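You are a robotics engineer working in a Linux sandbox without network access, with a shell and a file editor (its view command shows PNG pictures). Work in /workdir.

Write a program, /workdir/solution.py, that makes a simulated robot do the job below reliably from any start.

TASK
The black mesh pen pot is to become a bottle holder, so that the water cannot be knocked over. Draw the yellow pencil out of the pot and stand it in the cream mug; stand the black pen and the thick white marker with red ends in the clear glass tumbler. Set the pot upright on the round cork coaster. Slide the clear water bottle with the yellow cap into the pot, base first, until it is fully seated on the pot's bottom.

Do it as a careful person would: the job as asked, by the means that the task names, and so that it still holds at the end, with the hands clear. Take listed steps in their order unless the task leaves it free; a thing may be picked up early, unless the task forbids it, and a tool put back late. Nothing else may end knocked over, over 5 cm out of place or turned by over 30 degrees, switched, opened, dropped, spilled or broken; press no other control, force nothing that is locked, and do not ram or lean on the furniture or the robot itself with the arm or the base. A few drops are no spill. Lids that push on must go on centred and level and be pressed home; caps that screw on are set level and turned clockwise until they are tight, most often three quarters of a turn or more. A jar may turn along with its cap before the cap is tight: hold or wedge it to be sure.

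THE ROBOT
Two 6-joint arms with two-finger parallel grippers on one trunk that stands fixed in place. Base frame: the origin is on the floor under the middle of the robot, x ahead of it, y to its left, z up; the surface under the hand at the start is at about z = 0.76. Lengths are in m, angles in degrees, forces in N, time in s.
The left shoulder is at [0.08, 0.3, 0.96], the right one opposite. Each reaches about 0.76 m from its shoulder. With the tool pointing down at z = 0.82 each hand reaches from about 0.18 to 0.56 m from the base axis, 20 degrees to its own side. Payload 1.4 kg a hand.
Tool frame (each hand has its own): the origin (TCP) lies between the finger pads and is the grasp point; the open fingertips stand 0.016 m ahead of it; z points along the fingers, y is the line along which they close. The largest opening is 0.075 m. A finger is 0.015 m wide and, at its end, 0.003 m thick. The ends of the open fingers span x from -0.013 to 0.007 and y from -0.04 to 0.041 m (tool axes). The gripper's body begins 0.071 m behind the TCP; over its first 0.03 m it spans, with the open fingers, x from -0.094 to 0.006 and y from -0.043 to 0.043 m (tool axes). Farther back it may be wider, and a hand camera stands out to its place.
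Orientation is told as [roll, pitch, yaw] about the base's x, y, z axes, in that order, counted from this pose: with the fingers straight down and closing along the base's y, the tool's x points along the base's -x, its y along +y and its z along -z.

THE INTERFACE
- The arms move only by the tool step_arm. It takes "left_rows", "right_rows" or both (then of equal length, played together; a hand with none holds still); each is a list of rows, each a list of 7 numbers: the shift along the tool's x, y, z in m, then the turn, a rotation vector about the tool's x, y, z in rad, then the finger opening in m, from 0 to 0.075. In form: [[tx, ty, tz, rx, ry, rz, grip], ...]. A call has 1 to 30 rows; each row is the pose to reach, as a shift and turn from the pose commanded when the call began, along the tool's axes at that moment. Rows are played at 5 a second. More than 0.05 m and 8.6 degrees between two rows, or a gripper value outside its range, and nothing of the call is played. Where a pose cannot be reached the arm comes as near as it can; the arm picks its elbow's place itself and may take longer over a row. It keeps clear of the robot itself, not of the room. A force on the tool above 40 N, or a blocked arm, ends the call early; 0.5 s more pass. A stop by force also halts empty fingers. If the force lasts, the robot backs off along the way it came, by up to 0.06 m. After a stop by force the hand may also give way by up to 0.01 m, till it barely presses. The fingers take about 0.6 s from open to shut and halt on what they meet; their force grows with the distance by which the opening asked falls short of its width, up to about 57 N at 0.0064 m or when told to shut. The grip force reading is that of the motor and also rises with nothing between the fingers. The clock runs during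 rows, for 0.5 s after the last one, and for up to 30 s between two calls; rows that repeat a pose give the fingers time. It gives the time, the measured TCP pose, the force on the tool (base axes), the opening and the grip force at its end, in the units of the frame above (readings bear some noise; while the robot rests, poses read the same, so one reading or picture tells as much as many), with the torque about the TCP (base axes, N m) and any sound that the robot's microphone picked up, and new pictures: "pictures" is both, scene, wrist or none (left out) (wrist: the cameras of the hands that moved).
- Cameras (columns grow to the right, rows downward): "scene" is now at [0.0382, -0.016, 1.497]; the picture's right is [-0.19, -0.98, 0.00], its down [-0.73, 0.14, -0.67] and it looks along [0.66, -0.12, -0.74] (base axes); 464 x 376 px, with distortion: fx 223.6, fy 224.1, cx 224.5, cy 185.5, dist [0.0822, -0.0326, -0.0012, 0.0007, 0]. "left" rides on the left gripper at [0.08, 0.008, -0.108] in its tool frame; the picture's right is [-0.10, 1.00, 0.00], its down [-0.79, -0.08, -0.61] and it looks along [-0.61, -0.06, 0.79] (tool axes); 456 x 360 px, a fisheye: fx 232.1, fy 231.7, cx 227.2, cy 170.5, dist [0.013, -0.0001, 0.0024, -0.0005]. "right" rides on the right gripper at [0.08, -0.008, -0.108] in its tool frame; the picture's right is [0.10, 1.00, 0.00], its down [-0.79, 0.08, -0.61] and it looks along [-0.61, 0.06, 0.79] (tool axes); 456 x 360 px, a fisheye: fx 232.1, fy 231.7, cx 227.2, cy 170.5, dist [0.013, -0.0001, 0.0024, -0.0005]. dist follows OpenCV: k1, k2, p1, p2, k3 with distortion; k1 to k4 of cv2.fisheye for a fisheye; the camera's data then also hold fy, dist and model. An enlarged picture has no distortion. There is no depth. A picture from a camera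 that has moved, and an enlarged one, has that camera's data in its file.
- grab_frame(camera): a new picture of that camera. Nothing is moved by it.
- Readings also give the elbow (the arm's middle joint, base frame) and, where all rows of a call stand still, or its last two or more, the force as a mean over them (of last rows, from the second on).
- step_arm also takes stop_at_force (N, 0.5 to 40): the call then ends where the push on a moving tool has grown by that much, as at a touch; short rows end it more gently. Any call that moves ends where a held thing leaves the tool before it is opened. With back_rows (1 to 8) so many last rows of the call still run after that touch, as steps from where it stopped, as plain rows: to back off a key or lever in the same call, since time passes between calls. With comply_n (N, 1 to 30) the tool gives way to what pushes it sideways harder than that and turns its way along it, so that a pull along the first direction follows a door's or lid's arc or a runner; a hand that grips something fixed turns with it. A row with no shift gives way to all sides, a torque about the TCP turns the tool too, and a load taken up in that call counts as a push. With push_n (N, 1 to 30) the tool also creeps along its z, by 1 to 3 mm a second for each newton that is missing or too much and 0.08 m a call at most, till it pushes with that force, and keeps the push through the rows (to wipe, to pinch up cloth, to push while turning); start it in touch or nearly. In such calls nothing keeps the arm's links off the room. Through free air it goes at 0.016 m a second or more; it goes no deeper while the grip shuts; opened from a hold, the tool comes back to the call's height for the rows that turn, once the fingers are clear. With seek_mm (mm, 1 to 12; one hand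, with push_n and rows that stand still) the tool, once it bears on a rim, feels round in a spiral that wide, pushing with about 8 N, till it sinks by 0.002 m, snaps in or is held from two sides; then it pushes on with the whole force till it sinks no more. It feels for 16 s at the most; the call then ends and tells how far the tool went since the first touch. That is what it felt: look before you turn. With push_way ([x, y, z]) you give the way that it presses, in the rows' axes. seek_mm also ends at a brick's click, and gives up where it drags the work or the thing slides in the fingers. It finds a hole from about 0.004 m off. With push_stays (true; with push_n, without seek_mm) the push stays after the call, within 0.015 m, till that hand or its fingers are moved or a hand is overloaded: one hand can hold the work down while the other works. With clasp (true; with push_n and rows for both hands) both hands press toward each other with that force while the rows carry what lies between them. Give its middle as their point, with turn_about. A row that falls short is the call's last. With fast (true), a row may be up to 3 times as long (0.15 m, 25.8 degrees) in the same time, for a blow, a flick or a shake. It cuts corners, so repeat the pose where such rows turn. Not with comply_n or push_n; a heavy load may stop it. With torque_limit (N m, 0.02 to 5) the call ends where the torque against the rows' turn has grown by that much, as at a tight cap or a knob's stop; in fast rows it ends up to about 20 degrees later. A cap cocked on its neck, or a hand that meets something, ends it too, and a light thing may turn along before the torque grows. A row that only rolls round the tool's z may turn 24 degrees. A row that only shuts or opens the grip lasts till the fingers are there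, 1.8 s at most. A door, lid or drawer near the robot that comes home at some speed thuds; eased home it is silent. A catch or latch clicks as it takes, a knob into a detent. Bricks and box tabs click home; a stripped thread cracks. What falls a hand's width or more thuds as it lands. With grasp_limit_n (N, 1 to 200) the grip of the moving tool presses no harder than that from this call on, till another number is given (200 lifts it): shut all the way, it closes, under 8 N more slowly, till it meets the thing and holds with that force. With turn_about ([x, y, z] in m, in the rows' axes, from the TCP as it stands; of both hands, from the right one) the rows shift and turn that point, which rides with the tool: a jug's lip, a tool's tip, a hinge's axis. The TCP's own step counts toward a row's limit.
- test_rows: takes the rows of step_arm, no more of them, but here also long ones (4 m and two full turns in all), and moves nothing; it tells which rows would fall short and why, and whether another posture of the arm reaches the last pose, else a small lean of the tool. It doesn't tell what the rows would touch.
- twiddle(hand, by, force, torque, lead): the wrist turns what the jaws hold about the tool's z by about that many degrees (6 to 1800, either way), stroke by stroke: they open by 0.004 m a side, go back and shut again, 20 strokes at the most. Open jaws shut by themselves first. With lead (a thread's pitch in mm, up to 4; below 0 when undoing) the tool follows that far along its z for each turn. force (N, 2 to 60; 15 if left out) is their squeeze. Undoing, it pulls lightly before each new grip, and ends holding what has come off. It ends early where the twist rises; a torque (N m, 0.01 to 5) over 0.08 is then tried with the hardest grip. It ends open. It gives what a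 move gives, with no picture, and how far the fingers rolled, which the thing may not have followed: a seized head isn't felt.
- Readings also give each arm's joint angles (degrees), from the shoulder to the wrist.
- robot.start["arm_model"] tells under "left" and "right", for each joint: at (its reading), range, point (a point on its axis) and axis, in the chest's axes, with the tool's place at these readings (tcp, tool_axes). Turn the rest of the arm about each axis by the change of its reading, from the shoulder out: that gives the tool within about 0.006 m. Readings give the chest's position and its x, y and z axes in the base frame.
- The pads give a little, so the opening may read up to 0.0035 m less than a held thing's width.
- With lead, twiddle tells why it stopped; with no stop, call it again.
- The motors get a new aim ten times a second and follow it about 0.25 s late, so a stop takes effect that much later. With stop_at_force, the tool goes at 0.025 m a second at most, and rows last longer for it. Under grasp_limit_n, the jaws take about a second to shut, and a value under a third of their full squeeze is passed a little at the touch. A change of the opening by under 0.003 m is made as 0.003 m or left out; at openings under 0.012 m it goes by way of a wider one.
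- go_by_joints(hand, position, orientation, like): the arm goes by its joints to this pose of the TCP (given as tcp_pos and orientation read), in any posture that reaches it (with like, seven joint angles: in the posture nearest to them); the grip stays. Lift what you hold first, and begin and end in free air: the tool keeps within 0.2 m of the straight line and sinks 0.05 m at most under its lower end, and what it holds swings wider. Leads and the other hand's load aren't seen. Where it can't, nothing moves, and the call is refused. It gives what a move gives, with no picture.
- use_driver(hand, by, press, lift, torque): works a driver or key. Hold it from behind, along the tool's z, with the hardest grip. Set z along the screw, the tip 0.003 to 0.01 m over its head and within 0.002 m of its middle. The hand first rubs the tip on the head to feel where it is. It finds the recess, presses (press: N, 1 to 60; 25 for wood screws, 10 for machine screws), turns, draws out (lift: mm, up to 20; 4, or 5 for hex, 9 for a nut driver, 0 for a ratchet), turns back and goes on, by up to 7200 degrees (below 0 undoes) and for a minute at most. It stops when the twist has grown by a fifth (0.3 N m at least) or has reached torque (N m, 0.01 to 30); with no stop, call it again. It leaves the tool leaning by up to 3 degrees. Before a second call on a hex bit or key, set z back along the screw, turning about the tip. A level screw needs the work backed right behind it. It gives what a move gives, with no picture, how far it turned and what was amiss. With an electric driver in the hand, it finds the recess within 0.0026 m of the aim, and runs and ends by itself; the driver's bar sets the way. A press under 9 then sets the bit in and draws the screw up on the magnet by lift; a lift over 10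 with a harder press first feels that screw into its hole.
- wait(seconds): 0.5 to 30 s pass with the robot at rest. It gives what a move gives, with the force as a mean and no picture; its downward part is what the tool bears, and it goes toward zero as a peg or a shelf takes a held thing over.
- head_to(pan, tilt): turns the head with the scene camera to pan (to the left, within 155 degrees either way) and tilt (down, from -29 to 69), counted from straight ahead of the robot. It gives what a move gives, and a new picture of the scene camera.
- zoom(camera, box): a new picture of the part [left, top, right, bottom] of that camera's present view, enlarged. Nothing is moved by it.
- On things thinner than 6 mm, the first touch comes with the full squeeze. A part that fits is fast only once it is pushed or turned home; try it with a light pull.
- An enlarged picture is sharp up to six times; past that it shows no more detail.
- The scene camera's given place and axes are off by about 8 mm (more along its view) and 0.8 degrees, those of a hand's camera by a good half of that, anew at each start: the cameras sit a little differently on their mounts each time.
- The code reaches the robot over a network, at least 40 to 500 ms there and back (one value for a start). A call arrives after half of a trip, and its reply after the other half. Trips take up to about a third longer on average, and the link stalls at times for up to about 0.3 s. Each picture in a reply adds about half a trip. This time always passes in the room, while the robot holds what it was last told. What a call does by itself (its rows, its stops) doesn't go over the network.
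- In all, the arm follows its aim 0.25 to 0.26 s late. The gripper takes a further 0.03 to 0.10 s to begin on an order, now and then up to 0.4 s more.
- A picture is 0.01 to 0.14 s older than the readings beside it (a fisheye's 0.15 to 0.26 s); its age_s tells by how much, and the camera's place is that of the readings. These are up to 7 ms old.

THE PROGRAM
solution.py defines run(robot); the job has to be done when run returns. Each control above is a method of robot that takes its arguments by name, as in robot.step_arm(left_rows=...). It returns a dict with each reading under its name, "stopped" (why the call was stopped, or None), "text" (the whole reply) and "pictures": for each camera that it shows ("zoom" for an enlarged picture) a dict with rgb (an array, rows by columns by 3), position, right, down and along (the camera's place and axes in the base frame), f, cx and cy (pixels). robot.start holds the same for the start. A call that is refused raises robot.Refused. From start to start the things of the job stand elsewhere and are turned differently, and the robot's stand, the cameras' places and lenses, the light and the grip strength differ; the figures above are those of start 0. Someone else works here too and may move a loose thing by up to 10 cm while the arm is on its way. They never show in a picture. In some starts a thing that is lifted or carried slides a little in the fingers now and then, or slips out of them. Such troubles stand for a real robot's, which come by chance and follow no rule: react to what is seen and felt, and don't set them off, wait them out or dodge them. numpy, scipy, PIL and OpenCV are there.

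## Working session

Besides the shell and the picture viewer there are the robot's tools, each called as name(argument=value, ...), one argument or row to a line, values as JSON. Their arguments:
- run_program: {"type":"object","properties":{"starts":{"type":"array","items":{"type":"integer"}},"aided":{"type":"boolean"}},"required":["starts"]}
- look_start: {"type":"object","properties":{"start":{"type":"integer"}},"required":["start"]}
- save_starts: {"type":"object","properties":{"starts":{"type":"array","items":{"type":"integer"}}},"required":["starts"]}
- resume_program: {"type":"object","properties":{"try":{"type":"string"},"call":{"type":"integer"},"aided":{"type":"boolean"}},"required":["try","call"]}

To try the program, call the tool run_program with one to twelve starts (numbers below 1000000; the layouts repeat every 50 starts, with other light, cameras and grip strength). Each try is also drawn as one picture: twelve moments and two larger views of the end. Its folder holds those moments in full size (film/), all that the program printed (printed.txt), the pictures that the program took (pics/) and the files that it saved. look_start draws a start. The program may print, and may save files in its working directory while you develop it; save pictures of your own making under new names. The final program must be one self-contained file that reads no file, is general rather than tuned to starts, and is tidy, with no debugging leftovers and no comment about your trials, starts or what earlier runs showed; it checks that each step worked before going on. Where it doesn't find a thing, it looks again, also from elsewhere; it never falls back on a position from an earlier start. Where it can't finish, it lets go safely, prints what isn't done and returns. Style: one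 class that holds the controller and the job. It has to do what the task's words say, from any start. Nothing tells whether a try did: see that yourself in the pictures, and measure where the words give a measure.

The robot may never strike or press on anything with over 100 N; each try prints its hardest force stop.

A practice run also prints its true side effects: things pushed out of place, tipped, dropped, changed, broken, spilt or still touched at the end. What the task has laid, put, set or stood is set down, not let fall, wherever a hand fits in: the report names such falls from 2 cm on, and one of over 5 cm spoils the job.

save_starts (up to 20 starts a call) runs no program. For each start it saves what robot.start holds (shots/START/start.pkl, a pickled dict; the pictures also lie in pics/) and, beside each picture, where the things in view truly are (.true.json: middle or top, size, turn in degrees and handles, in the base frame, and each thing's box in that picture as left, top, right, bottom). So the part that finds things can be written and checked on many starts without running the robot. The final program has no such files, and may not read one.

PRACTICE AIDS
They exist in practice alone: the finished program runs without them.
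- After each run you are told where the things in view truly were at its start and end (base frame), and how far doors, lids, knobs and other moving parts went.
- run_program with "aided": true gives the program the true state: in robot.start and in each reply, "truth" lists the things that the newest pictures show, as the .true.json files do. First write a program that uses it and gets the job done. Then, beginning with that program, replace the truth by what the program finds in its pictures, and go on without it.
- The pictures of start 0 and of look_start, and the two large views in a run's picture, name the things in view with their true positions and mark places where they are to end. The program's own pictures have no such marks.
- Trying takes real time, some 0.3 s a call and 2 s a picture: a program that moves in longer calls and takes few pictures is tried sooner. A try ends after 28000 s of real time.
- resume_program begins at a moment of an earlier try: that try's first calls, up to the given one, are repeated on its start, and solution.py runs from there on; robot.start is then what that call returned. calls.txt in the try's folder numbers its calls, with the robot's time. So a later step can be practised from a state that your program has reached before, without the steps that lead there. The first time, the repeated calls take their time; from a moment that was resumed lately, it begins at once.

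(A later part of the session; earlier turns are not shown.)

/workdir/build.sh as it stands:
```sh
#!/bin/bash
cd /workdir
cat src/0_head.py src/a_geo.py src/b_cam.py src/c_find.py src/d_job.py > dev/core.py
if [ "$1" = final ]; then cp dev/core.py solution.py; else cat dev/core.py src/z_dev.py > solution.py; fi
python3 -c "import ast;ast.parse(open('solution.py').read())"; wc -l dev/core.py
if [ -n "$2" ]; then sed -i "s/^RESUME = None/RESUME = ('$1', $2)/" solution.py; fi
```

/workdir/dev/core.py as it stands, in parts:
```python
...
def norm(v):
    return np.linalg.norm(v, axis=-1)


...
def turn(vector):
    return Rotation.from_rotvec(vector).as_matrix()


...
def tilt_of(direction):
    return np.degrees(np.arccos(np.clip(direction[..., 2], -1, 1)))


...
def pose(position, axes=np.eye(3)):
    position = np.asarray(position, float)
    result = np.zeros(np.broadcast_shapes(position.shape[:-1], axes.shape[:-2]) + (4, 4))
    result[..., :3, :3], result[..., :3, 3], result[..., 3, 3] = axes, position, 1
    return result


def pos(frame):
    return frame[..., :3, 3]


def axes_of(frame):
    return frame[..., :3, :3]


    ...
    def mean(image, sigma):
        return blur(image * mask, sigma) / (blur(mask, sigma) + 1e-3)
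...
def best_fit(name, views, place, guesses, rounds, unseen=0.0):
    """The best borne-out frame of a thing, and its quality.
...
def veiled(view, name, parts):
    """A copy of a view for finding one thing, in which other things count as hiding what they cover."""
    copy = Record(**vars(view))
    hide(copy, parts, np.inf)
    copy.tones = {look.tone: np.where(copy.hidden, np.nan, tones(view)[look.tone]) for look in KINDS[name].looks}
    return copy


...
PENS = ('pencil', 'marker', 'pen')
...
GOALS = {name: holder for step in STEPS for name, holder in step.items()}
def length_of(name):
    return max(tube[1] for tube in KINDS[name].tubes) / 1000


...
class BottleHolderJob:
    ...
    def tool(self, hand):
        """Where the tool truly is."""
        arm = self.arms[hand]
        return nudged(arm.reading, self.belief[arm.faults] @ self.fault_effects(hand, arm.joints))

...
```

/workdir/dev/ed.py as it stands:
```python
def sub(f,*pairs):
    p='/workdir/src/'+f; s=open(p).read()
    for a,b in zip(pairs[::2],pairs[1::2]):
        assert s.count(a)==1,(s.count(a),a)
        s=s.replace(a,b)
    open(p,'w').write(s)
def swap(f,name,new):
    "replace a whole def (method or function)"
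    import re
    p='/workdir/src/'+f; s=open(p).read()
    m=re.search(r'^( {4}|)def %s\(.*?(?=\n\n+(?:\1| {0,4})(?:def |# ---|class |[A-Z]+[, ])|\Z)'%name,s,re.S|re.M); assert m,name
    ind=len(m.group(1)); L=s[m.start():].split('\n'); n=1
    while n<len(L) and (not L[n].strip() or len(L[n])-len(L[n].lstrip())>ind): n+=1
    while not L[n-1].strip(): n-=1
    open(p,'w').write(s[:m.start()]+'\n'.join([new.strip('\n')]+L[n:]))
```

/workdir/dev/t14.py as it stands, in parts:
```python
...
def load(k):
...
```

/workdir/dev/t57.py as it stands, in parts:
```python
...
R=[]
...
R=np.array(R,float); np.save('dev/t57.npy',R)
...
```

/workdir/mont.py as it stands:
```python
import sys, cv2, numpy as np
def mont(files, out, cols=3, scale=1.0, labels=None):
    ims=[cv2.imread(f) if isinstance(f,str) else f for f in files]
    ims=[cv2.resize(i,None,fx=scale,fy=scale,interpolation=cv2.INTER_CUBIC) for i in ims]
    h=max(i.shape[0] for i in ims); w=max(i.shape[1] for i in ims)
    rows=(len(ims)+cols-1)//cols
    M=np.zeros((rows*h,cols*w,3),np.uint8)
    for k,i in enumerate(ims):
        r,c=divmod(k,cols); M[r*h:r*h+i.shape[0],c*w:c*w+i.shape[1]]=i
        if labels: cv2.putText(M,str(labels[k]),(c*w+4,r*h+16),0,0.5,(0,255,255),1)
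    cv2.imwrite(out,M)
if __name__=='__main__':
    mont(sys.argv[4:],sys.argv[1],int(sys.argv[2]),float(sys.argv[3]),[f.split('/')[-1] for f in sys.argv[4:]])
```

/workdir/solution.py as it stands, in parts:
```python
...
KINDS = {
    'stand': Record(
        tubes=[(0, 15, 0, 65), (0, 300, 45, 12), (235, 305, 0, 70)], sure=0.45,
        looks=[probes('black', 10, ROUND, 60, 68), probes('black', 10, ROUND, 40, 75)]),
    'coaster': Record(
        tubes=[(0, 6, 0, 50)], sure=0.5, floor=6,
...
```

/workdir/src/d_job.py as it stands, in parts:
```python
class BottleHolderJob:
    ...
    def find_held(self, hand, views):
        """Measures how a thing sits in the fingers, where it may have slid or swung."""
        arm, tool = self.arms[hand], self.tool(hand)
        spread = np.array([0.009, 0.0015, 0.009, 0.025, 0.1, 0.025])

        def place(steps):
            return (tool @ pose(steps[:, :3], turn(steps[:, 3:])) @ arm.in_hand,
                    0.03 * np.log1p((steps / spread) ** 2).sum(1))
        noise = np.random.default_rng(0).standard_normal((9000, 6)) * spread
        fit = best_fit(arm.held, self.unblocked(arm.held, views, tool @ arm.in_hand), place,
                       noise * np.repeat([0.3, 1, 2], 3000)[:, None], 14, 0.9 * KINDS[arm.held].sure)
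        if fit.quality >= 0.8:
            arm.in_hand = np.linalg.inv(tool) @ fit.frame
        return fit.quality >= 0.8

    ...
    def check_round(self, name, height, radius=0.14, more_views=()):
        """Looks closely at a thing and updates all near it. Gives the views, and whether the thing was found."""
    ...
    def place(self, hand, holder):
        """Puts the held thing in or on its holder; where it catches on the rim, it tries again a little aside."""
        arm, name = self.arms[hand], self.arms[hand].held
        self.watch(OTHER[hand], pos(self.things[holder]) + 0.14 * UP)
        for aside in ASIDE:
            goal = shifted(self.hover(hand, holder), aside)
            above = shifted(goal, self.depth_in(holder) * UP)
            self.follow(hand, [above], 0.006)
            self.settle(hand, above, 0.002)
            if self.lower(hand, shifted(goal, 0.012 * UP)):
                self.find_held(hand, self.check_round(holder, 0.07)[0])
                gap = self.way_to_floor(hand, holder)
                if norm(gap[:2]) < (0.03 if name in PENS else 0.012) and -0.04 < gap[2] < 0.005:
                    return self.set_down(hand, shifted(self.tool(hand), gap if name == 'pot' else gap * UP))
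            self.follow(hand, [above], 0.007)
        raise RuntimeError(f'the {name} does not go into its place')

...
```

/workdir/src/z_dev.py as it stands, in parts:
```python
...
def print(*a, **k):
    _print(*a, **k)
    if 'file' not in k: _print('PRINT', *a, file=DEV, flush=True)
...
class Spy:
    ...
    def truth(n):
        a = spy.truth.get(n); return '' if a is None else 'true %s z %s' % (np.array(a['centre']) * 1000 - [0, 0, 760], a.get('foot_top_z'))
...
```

View /workdir/view/a.png

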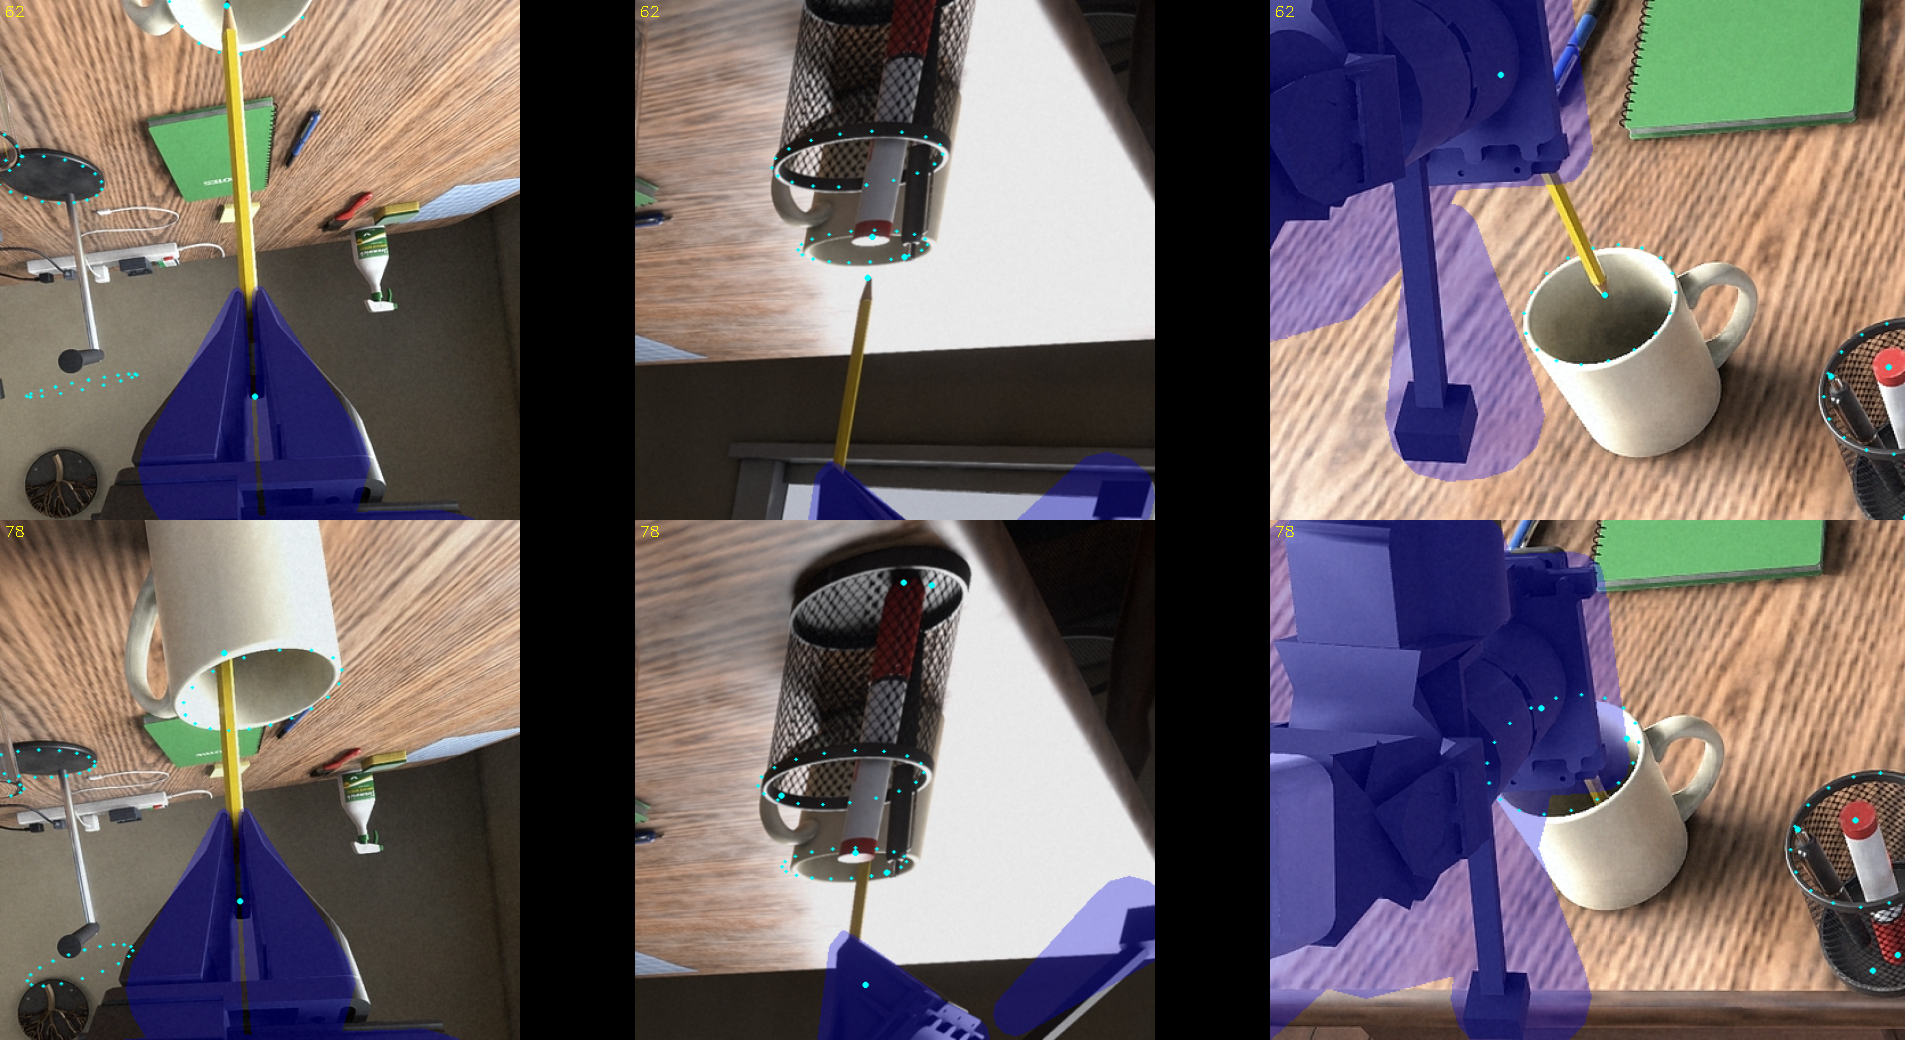

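```bash
cd /workdir && for r in 030_start57 030_start51; do sed -n '/PICK pen /,/SET DOWN/p' runs/$r/dev.txt | grep -E 'held|centre|lower|STALL|stand tumb|SET' | cut -c1-200; echo; done; 
cat > dev/t65.py <<'E'
import sys,re,glob
# all post-lower refits of pens
for d in sys.argv[1:]:
    L=open(d+'/dev.txt').read().split('\n'); low=False
    for i,l in enumerate(L):
        if '  lower' in l: low=True
        if 'SET DOWN' in l or 'plan place' in l: low=False
        m=re.search(r'held (pen|pencil|marker) q (\S+) change \[(.*?)\]',l)
        if m and low:
            c=[float(x) for x in m.group(3).split()]
            if max(abs(c[0]),abs(c[2]))>6: print(d[5:],l[:130], L[i+1].split('centre')[1][:70])
E
python3 dev/t65.py runs/029* runs/030* runs/028* runs/027* | grep -v '030_start57.*pencil'
```

```text
[298 393/1084s]   stand tumbler [597.9 110.    0. ] tilt 0 q 5.63 3 8649
[298 393/1084s]   held pen q 2.30 change [ 0.8 -0.3 -0.8 -0.2  1.   0.3] [608.8 114.9 117. ] tilt 9
[298 393/1084s]      centre [620.  113.8 187.1] true [620. 118. 188.] z [0.877, 1.02]
[308 412/1115s]   lower [-0.6 -0.3 -1.1  0.1  0.2 -0.1] lead [-0.1 -0.4 -1.9 -0.1 -0.   0.1]
[313 412/1127s]   stand tumbler [597.5 110.4   0. ] tilt 0 q 6.24 3 8649
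[313 412/1127s]   held pen q 1.99 change [23.6  0.5 13.6 -1.  -0.5 -0.1] [609.4 109.5   2.4] tilt 7
[313 412/1127s]      centre [618.6 109.2  72.8] true [624. 113. 101.] z [0.79, 0.933]
[320 420/1151s]   stand tumbler [597.9 110.4   0. ] tilt 0 q 6.13 3 8649
[320 420/1152s]   held pen q 1.38 change [-0.1  0.4  0.3 -0.   0.2  0.1] [612.2 112.1 118.8] tilt 8
[320 420/1152s]      centre [622.2 111.9 189. ] true [627. 116. 217.] z [0.906, 1.049]
[330 438/1178s]   lower [-0.1 -0.7  1.1  0.1  0.1  0. ] lead [ 0.7  0.6  0.2 -0.1 -0.   0.2]
[335 438/1188s]   stand tumbler [597.9 110.4   0. ] tilt 0 q 5.89 3 8649
[335 438/1188s]   held pen q 1.68 change [ 6.9 -0.4 -1.2  0.2  1.7 -0.2] [609.5 110.6  27.6] tilt 10
[335 438/1188s]      centre [621.6 110.   97.6] true [629. 114. 131.] z [0.82, 0.962]
[336 441/1191s]   lower [ 0.6  0.6  2.9 -0.  -0.2  0.1] lead [ 0.3  0.1 -1.1 -0.1  0.1  0.2]
[341 449/1201s] SET DOWN

[221 297/846s]   stand tumbler [652.9 130.5   0. ] tilt 0 q 2.55 3 8649
[221 297/846s]   held pen q 1.47 change [-3.4  3.8 -4.8  0.1  2.6  2.6] [645.5 148.3 125.1] tilt 7
[221 297/846s]      centre [649.3 155.5 195.6] true [657. 156. 192.] z [0.88, 1.023]
[227 302/863s]   stand tumbler [652.5 130.5   0. ] tilt 0 q 2.57 3 8649
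[227 302/863s]   held pen q 2.04 change [ 2.7  0.2 -0.3  0.  -1.3  0.6] [652.7 117.6 115.2] tilt 8
[227 302/863s]      centre [651.4 107.8 185.5] true [661. 110. 185.] z [0.873, 1.016]
[234 307/880s]   stand tumbler [652.5 131.3   0. ] tilt 0 q 3.25 3 8649
[234 307/881s]   held pen q 1.63 change [ 0.4  0.3  0.7 -0.1  0.1  0.1] [651.4 146.2 115.9] tilt 8
[234 307/881s]      centre [651.8 155.8 186.2] true [660. 156. 185.] z [0.874, 1.016]
[243 324/908s]   lower [-0.6 -0.  -0.5  0.1 -0.1 -0.1] lead [ 0.3  0.4 -0.4 -0.1 -0.3  0. ]
[248 324/920s]   stand tumbler [542.9 199.6   0. ] tilt 0 q 0.32 3 8649
[248 324/920s]   stand tumbler [652.1 131.6   0. ] tilt 0 q 1.76 3 49
[248 324/921s]   held pen q 1.59 change [-0.4 -0.1  2.9 -0.  -2.  -0.1] [653.5 148.9  30.9] tilt 8
[248 324/921s]      centre [650.7 158.6 101.2] true [660. 160. 100.] z [0.789, 0.931]
[249 327/924s]   lower [ 0.2  0.   0.1 -0.  -0.  -0.1] lead [ 0.2  0.4 -0.5 -0.1 -0.3  0.1]
[254 335/936s] SET DOWN

029_start30 [79 131/452s]   held pencil q 2.46 change [-9.6  0.7 -5.3 -0.2 -2.1  0.3] [542.  202.2  37.3] tilt 7  [539.3 192.  122.6] true [538. 193. 112.] z [0.786, 0.958]
029_start32 [80 118/415s]   held pencil q 2.48 change [-8.5  0.4 -5.9 -0.2 -0.8  0.1] [559.  330.1  35. ] tilt 8  [557.9 318.4 120.2] true [554. 327. 109.] z [0.783, 0.955]
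029_start35 [79 115/424s]   held pencil q 2.18 change [-13.5   1.3 -10.2  -0.4  -0.8   0.4] [568.8 255.6  42.8] tilt 8  [566.9 243.3 127.9] true [558. 246. 111.] z [0.785, 0.956]
030_start33 [78 107/314s]   held pencil q 2.17 change [-9.9  4.8 -4.8 -1.  -1.7  1.6] [480.2 317.5  35.2] tilt 9  [476.3 304.9 120.2] true [478. 304. 106.] z [0.78, 0.952]
030_start50 [81 109/310s]   held pencil q 1.79 change [ 3.4  0.5  6.7 -0.1 -1.2  0.3] [470.5 184.6  17.5] tilt 9  [461.1 175.3 102.5] true [461. 170. 112.] z [0.786, 0.958]
030_start54 [79 110/312s]   held pencil q 2.74 change [-10.1   0.8  -1.6  -0.2  -3.2   0.1] [520.1 249.3  34.2] tilt 6  [523.8 241.1 119.7] true [529. 240. 107.] z [0.781, 0.953]
030_start56 [79 126/338s]   held pencil q 2.24 change [-13.1   1.3 -11.2  -0.3  -2.5   0.4] [505.8 251.5  42.4] tilt 9  [493.8 244.2 127.2] true [496. 253. 110.] z [0.784, 0.956]
030_start57 [313 412/1127s]   held pen q 1.99 change [23.6  0.5 13.6 -1.  -0.5 -0.1] [609.4 109.5   2.4] tilt 7  [618.6 109.2  72.8] true [624. 113. 101.] z [0.79, 0.933]
030_start57 [335 438/1188s]   held pen q 1.68 change [ 6.9 -0.4 -1.2  0.2  1.7 -0.2] [609.5 110.6  27.6] tilt 10  [621.6 110.   97.6] true [629. 114. 131.] z [0.82, 0.962]
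030_start77 [79 105/306s]   held pencil q 2.20 change [-15.1   2.1  -7.1  -1.   -3.1   0.4] [524.2 225.7  40.2] tilt 8  [519.3 214.2 125.3] true [534. 212. 109.] z [0.783, 0.954]
```

```bash
cd /workdir && S=480 C=3 python3 dev/show.py 030_start57 298 313 320; sed -n '/^\[335 /,/STOCK/p' runs/030_start57/dev.txt | cut -c1-200 | head -30; cat dev/t39.py dev/t40.py
```

```text
[335 438/1188s]   stand tumbler [597.9 110.4   0. ] tilt 0 q 5.89 3 8649
[335 438/1188s]   inside marker tumbler [585.2 111.1  15.1] tilt 12 q 1.73 3
[335 438/1188s]   held pen q 1.68 change [ 6.9 -0.4 -1.2  0.2  1.7 -0.2] [609.5 110.6  27.6] tilt 10
[335 438/1188s]      centre [621.6 110.   97.6] true [629. 114. 131.] z [0.82, 0.962]
[336 441/1191s]   lower [ 0.6  0.6  2.9 -0.  -0.2  0.1] lead [ 0.3  0.1 -1.1 -0.1  0.1  0.2]
[340 446/1199s]  fingers left 0.024 gap 0.0239
[341 449/1201s] SET DOWN
[349 455/1212s]   stand stand [803.6  84.2   0. ] tilt 0 q 2.05 1 107520
[349 455/1213s]   stand bottle [ 474.5 -138.7    0. ] tilt 0 q 1.51 1 107520
[349 455/1214s]   stand mug [496.7 325.    0. ] tilt 0 q 1.61 1 107520
[349 455/1215s]   stand pot [443.7 157.6   0. ] tilt 0 q 1.33 1 107520
[349 455/1216s]   stand coaster [ 626.2 -106.7    0. ] tilt 0 q 1.67 1 107520
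[349 455/1216s]   stand tumbler [597.5 110.8   0. ] tilt 0 q 5.32 1 107520
[350 455/1221s]   learn left True [ 0.2 -1.3  0.1 -0.  -0.  -0.3]
[352 455/1225s]   learn right True [ 0.1 -1.1  0.3 -0.  -0.1 -0.3]
[353 455/1228s]   inside pencil pot [465.5 180.1   4.4] tilt 19 q 0.13 3
[353 455/1228s]   inside pencil mug [527.2 339.9   9.9] tilt 38 q 1.37 3
[353 455/1228s]   inside marker pot [458.8 146.1   2.8] tilt 6 q 0.34 3
[353 455/1228s]   inside marker tumbler [583.  110.7  14.9] tilt 10 q 1.95 3
[353 455/1229s]   inside pen pot [478.  153.2   3.8] tilt 30 q 0.70 3
[353 455/1229s]   inside pen tumbler [590.4 107.4  13.9] tilt 25 q 2.32 3
[353 455/1229s] STOCK [{'pot': 'coaster'}, {'bottle': 'pot'}]
# collect held-pot / held-bottle cases
import sys,pickle,glob; sys.path.insert(0,'dev')
from core import *
out=[]
for r in sorted(glob.glob('runs/02[0-9]_*')):
    try: L=pickle.load(open(r+'/log.pkl','rb'))
    except Exception: continue
    for e in L['log']:
        if e.tag=='held' and e.name in('pot','bottle') and all(i in L['views'] for i in e.views):
            V=[L['views'][i] for i in e.views]
            out.append(Record(run=r[5:],call=e.call,name=e.name,things=e.things,truth={k:dict(v) for k,v in e.truth.items()},tool=e.extra[0],a=e.extra[1],b=e.extra[2],views=V))
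pickle.dump(out,open('dev/held.pkl','wb')); print(len(out))
import sys,pickle,glob; sys.path.insert(0,'dev')
from core import *
import core
np.set_printoptions(precision=1,suppress=True,linewidth=200)
C=[c for c in pickle.load(open('dev/held.pkl','rb')) if c.name==sys.argv[1] and not (c.run=='022_start21' and c.call>330)]
E=[];E0=[];Q=[]
for c in C:
    job=BottleHolderJob.__new__(BottleHolderJob); arm=Record(held=c.name,in_hand=c.a); job.arms={'left':arm}; job.tool=lambda h:c.tool; job.things=dict(c.things)
    for v in c.views: v.tones=None
    ok=job.find_held('left',c.views)
    for v in c.views: v.tones=None
    ref='coaster'; off=np.array(c.truth[ref]['centre'])-[0,0,0.003]-pos(c.things[ref])
    def err(H):
        F=c.tool@H; t=c.truth[c.name]; m=(F@[0,0,{'pot':0.049,'bottle':0.1065}[c.name],1])[:3]
        return np.r_[(m+off-t['centre'])*1000, tilt_of(axes_of(F)[:,2])-t['tilt']]
    e,e0=err(arm.in_hand),err(c.b); E.append(e); E0.append(e0)
    if norm(e[:2])>5 or abs(e[2])>6 or abs(e[3])>2.5 or not ok: print(c.run,c.call,ok,e,e0)
E,E0=np.array(E),np.array(E0)
print(len(E),'new mean',E.mean(0),'sd',E.std(0),'old mean',E0.mean(0),'sd',E0.std(0))
```

View /workdir/view/a.png

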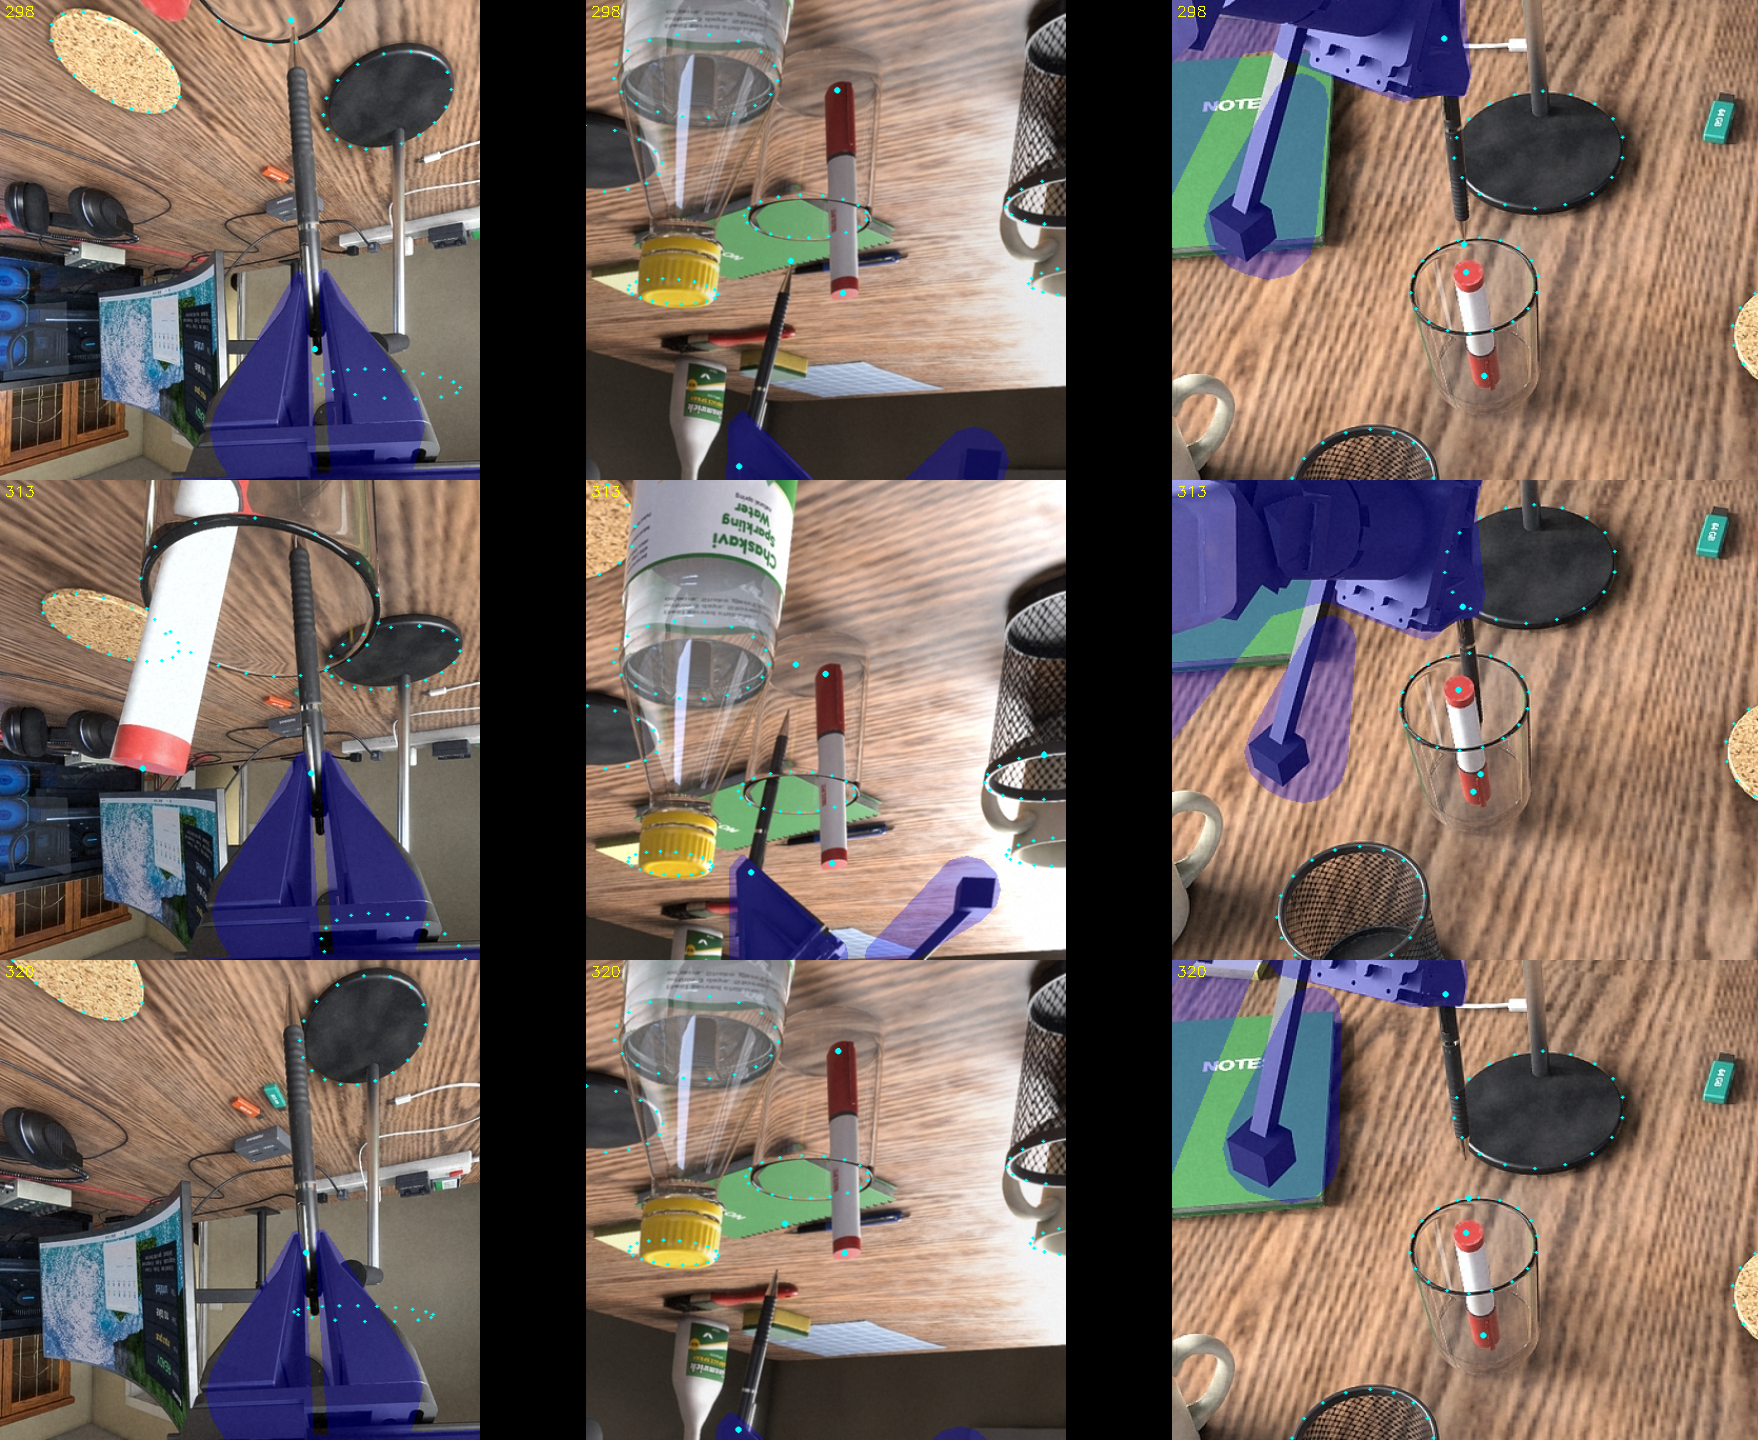

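```bash
cd /workdir && cat > dev/t66.py <<'E'
# collect held-pen cases
import sys,pickle,glob; sys.path.insert(0,'dev')
from core import *
out=[]
for r in sorted(glob.glob('runs/02[6-9]_*')+glob.glob('runs/030_*')):
    try: L=pickle.load(open(r+'/log.pkl','rb'))
    except Exception: continue
    first={}
    for e in L['log']:
        if e.tag=='held' and e.name in PENS and all(i in L['views'] for i in e.views):
            first.setdefault(e.name,e.extra[1])
            if r.endswith('030_start57') and e.name=='pencil' and e.call>106: continue
            V=[L['views'][i] for i in e.views]
            out.append(Record(run=r[5:],call=e.call,name=e.name,things=e.things,truth={k:dict(v) for k,v in e.truth.items()},tool=e.extra[0],a=e.extra[1],b=e.extra[2],first=first[e.name],views=V))
for n in PENS:
    pickle.dump([c for c in out if c.name==n],open(f'dev/held_{n}.pkl','wb')); print(n,sum(c.name==n for c in out))
E
python3 dev/t66.py; ls -la dev/held_*; cat > dev/t67.py <<'E'
import sys,pickle,glob; sys.path.insert(0,'dev')
from core import *
np.set_printoptions(precision=1,suppress=True,linewidth=200)
for n in PENS:
    C=pickle.load(open(f'dev/held_{n}.pkl','rb')); R={True:[],False:[]}
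    for c in C:
        ref=GOALS[n]; off=np.array(c.truth[ref]['centre'])*[1,1,0]-pos(c.things[ref])*[1,1,0]
        def err(H):
            F=c.tool@H; t=c.truth[n]; m=(F@[0,0,length_of(n)/2,1])[:3]
            return np.r_[(m+off-t['centre'])*1000, tilt_of(axes_of(F)[:,2])-t['tilt']]
        low=c.truth[n]['foot_top_z'][0]<0.84
        R[low].append([err(c.first),err(c.b)])
    for low in R:
        E=np.array(R[low]); print(n,'low' if low else 'hover',len(E))
        for k,l in enumerate(['at pick','refit']): print('   ',l,'mean',E[:,k].mean(0),'sd',E[:,k].std(0),'max',np.abs(E[:,k]).max(0))
print(C[0].truth['marker'],C[0].truth['pencil'])
E
python3 dev/t67.py
```

```text
pencil 47
marker 46
pen 48
-rw-r--r-- 1 agent agent 109146222 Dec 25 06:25 dev/held_marker.pkl
-rw-r--r-- 1 agent agent 113889768 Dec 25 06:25 dev/held_pen.pkl
-rw-r--r-- 1 agent agent 111514180 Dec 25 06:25 dev/held_pencil.pkl
pencil low 23
    at pick mean [  3.2  -3.8  -0.8 -82.8] sd [11.1 13.6  0.8  5.6] max [18.2 19.9  2.2 89.8]
    refit mean [  5.6  -3.9   3.3 -80.6] sd [13.2 13.6  8.3  9.4] max [28.2 20.6 17.2 91. ]
pencil hover 24
    at pick mean [  3.1  -4.1  -0.7 -82.2] sd [10.8 13.3  1.   7.6] max [18.2 19.9  3.3 90.6]
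    refit mean [  2.9  -4.2   0.2 -82.4] sd [11.  13.3  2.   7.7] max [19.2 19.1  4.2 90.7]
marker low 22
    at pick mean [ -0.5  -0.   -0.2 -85.7] sd [2.1 1.4 1.7 4. ] max [ 6.4  3.4  4.4 90.8]
    refit mean [ -0.7   1.   -1.1 -85.3] sd [2.  1.1 1.5 4.8] max [ 5.9  3.5  4.3 91.8]
marker hover 24
    at pick mean [ -0.6   0.4  -0.3 -85.9] sd [1.9 1.5 1.1 4. ] max [ 6.5  2.9  2.3 92.1]
    refit mean [ -1.    1.2  -1.2 -85.4] sd [1.9 1.1 1.5 4.7] max [ 5.   2.8  3.5 91.6]
pen low 23
    at pick mean [ -0.5   0.1  -0.2 -82.9] sd [1.4 1.2 1.1 5.9] max [ 2.8  2.4  2.9 90.2]
    refit mean [ -1.3   0.5  -3.1 -82.7] sd [2.2 1.1 8.8 5.8] max [ 8.3  2.5 33.4 90.4]
pen hover 25
    at pick mean [ -0.9   0.2  -0.4 -82.8] sd [1.2 1.2 1.3 5.7] max [ 3.2  2.6  3.3 90.4]
    refit mean [ -0.9   0.9  -1.2 -82.6] sd [1.5 1.1 5.6 5.7] max [ 5.7  2.8 28.  90.1]
{'name': 'marker pen', 'centre': [0.47, 0.056, 0.831], 'size': [0.135, 0.02, 0.018], 'yaw': -124.0, 'tilt': 90, 'foot_top_z': [0.764, 0.899]} {'name': 'pencil', 'centre': [0.442, 0.182, 0.851], 'size': [0.172, 0.008, 0.008], 'yaw': 13.0, 'tilt': 101, 'foot_top_z': [0.766, 0.935]}
```

```bash
cd /workdir && cat > dev/t68.py <<'E'
import sys,pickle,glob,time; sys.path.insert(0,'dev')
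from core import *
import core
np.set_printoptions(precision=1,suppress=True,linewidth=200)
def fit_held(name,views,tool,in_hand,credit,k,gauss):
    spread = np.array([0.009, 0.0015, 0.009, 0.025, 0.1, 0.025])
    def place(steps):
        return (tool @ pose(steps[:, :3], turn(steps[:, 3:])) @ in_hand,
                k * np.log1p((steps / spread) ** 2).sum(1)+gauss*((steps / spread) ** 2).sum(1))
    noise = np.random.default_rng(0).standard_normal((3000, 6)) * spread
    fit = best_fit(name, views, place, noise * np.repeat([0.3, 1, 2], 1000)[:, None], 10, credit)
    return fit.frame if fit.quality>=0.8 else tool@in_hand
n=sys.argv[1]
C=pickle.load(open(f'dev/held_{n}.pkl','rb'))
VAR=eval(sys.argv[2])
R={}
for c in C:
    low=c.truth[n]['foot_top_z'][0]<0.84
    if low and n=='pencil': continue
    V=[veiled(v,n,[]) for v in c.views]
    F0=c.tool@c.first
    for pi,(slide,swing) in enumerate([(0,0),(0.013,0),(0,0.17),(0,-0.17)]):
        H=pose(np.zeros(3),turn(np.array([0,swing,0])))@c.first@pose(np.array([0,0,slide]))
        for vi,var in enumerate(VAR):
            F=fit_held(n,V,c.tool,H,*var); d=(pos(F)-pos(F0))*1000
            R.setdefault((vi,low,pi),[]).append([norm(d[:2]),d[2]])
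    for v in c.views: v.tones=None
for vi,var in enumerate(VAR):
    print(n,var)
    for low in (False,True):
        if (vi,low,0) in R: print('   ','low  ' if low else 'hover',' | '.join('xy %.1f/%4.1f z %4.1f/%4.1f'%(E[:,0].mean(),E[:,0].max(),E[:,1].mean(),np.abs(E[:,1]).max()) for E in (np.array(R[vi,low,pi]) for pi in range(4))))
E
(time python3 dev/t68.py pen "[(0.315,0.03,0),(0.5,0.03,0),(0.65,0.03,0),(0.5,0.03,0.02),(0.65,0.03,0.02)]") > /tmp/a.txt 2>&1 &
(python3 dev/t68.py pencil "[(0.225,0.03,0),(0.5,0.03,0),(0.65,0.03,0),(0.5,0.03,0.02)]"; python3 dev/t68.py marker "[(0.36,0.03,0),(0.5,0.03,0),(0.65,0.03,0),(0.5,0.03,0.02)]") > /tmp/b.txt 2>&1; wait; cat /tmp/a.txt /tmp/b.txt
```

```text
pen (0.315, 0.03, 0)
    hover xy 3.0/ 8.8 z  0.5/ 3.8 | xy 3.0/ 7.9 z  1.2/ 5.8 | xy 3.2/ 8.9 z  0.6/ 4.8 | xy 3.0/ 9.2 z  0.2/ 4.5
    low   xy 2.5/ 6.4 z  0.1/ 6.4 | xy 2.7/ 6.8 z  1.0/ 6.4 | xy 3.1/ 9.7 z -1.1/27.1 | xy 2.9/ 6.8 z -0.3/ 6.4
pen (0.5, 0.03, 0)
    hover xy 3.0/ 8.5 z  0.9/ 4.5 | xy 2.9/ 8.1 z  2.1/ 6.3 | xy 3.2/ 8.3 z  1.4/ 4.8 | xy 3.0/ 9.0 z  1.0/ 4.5
    low   xy 2.5/ 6.6 z  0.7/ 6.4 | xy 2.6/ 6.2 z  1.6/ 8.3 | xy 2.7/ 6.6 z  0.7/ 6.5 | xy 2.9/ 6.8 z -0.1/ 6.4
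pen (0.65, 0.03, 0)
    hover xy 3.0/ 8.3 z  1.4/ 4.5 | xy 3.2/ 8.0 z  3.6/31.5 | xy 3.8/20.2 z  1.9/ 6.4 | xy 3.8/20.2 z  1.5/ 6.1
    low   xy 2.6/ 6.4 z  1.1/ 6.5 | xy 3.0/ 9.4 z  4.7/46.8 | xy 3.3/20.2 z  1.0/ 6.5 | xy 3.7/20.2 z  3.0/48.0
pen (0.5, 0.03, 0.02)
    hover xy 2.8/ 7.7 z  0.9/ 4.4 | xy 2.6/ 7.3 z  2.7/ 6.3 | xy 3.1/ 8.5 z  1.4/ 4.8 | xy 3.0/ 9.1 z  0.9/ 4.3
    low   xy 2.5/ 6.3 z  0.7/ 6.4 | xy 2.7/ 5.7 z  3.0/15.2 | xy 2.9/ 7.4 z  1.1/ 6.6 | xy 2.9/ 7.1 z -0.1/ 6.4
pen (0.65, 0.03, 0.02)
    hover xy 2.7/ 8.1 z  1.5/ 5.3 | xy 2.8/ 7.9 z  4.4/25.7 | xy 3.2/ 8.9 z  2.0/ 6.9 | xy 2.9/ 9.1 z  1.3/ 6.1
    low   xy 2.5/ 6.1 z  1.0/ 6.5 | xy 2.8/ 5.8 z  3.1/15.9 | xy 2.9/ 6.2 z  1.5/ 6.6 | xy 2.8/ 7.1 z  0.4/ 6.5

real	2m22.137s
user	2m6.976s
sys	0m8.994s
pencil (0.225, 0.03, 0)
    hover xy 2.1/ 5.0 z  0.9/ 4.2 | xy 2.2/ 4.8 z  1.5/ 5.0 | xy 2.1/ 4.5 z  1.0/ 4.7 | xy 2.4/ 5.0 z  0.7/ 4.4
pencil (0.5, 0.03, 0)
    hover xy 2.1/ 4.9 z  1.5/ 4.3 | xy 2.2/ 5.0 z  2.1/ 4.9 | xy 2.1/ 4.9 z  1.6/ 4.7 | xy 2.2/ 5.0 z  1.6/ 4.6
pencil (0.65, 0.03, 0)
    hover xy 2.1/ 4.9 z  1.7/ 4.6 | xy 2.2/ 4.8 z  3.1/16.6 | xy 2.1/ 5.0 z  1.7/ 4.7 | xy 2.2/ 5.1 z  1.7/ 4.6
pencil (0.5, 0.03, 0.02)
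    hover xy 2.0/ 4.9 z  1.5/ 4.1 | xy 2.3/ 5.2 z  4.4/14.8 | xy 2.1/ 4.8 z  1.5/ 4.7 | xy 2.2/ 5.2 z  0.9/ 3.3
marker (0.36, 0.03, 0)
    hover xy 2.0/ 4.9 z -0.5/ 3.7 | xy 1.8/ 3.8 z  0.1/ 3.7 | xy 2.0/ 4.0 z -0.5/ 3.7 | xy 2.1/ 4.9 z -0.7/ 4.2
    low   xy 2.0/ 5.8 z -0.6/ 5.6 | xy 1.9/ 5.8 z  0.2/ 5.7 | xy 2.2/ 6.0 z -1.0/ 5.4 | xy 2.2/ 5.8 z -0.8/ 5.8
marker (0.5, 0.03, 0)
    hover xy 1.9/ 3.7 z -0.2/ 3.7 | xy 1.8/ 3.8 z  0.0/ 4.2 | xy 1.9/ 3.7 z -0.3/ 3.7 | xy 2.0/ 5.1 z -0.7/ 4.2
    low   xy 2.0/ 5.9 z -0.3/ 5.6 | xy 2.0/ 5.2 z  0.6/ 5.5 | xy 2.1/ 5.9 z -0.9/ 5.5 | xy 2.2/ 5.7 z -0.0/ 5.6
marker (0.65, 0.03, 0)
    hover xy 1.9/ 3.9 z -0.2/ 3.7 | xy 1.8/ 3.8 z  1.1/ 4.7 | xy 2.0/ 3.7 z -0.1/ 3.7 | xy 2.0/ 4.1 z -0.4/ 3.7
    low   xy 1.9/ 5.3 z -0.0/ 5.6 | xy 2.0/ 5.2 z  0.8/ 5.5 | xy 2.1/ 5.6 z -0.3/ 5.5 | xy 2.2/ 5.7 z  0.0/ 5.9
marker (0.5, 0.03, 0.02)
    hover xy 1.9/ 4.6 z -0.3/ 3.7 | xy 1.6/ 3.7 z  1.8/ 9.2 | xy 2.1/ 5.2 z -0.1/ 3.7 | xy 2.2/ 4.6 z -0.7/ 3.9
    low   xy 1.9/ 5.3 z -0.4/ 5.5 | xy 1.7/ 5.0 z  2.0/ 8.4 | xy 2.0/ 5.7 z -0.5/ 4.9 | xy 2.1/ 6.4 z -0.1/ 6.9
```

```bash
cd /workdir && python3 - <<'E'
import sys; sys.path.insert(0,'dev')
from ed import *
sub('d_job.py', """noise * np.repeat([0.3, 1, 2], 3000)[:, None], 14, 0.9 * KINDS[arm.held].sure)""",
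 """noise * np.repeat([0.3, 1, 2], 3000)[:, None], 14, 0.5 if arm.held in PENS else 0.41)""",
"""                self.find_held(hand, self.check_round(holder, 0.07)[0])
""", """                views, _ = self.check_round(holder, 0.07)
                if holder != 'mug':     # the mug hides what is in it
                    self.find_held(hand, views)
""")
E
./build.sh; grep -n "mug hides" -B3 -A5 solution.py
```

```text
1534 dev/core.py
1404-            self.settle(hand, above, 0.002)
1405-            if self.lower(hand, shifted(goal, 0.012 * UP)):
1406-                views, _ = self.check_round(holder, 0.07)
1407:                if holder != 'mug':     # the mug hides what is in it
1408-                    self.find_held(hand, views)
1409-                gap = self.way_to_floor(hand, holder)
1410-                if norm(gap[:2]) < (0.03 if name in PENS else 0.012) and -0.04 < gap[2] < 0.005:
1411-                    return self.set_down(hand, shifted(self.tool(hand), gap if name == 'pot' else gap * UP))
1412-            self.follow(hand, [above], 0.007)
```

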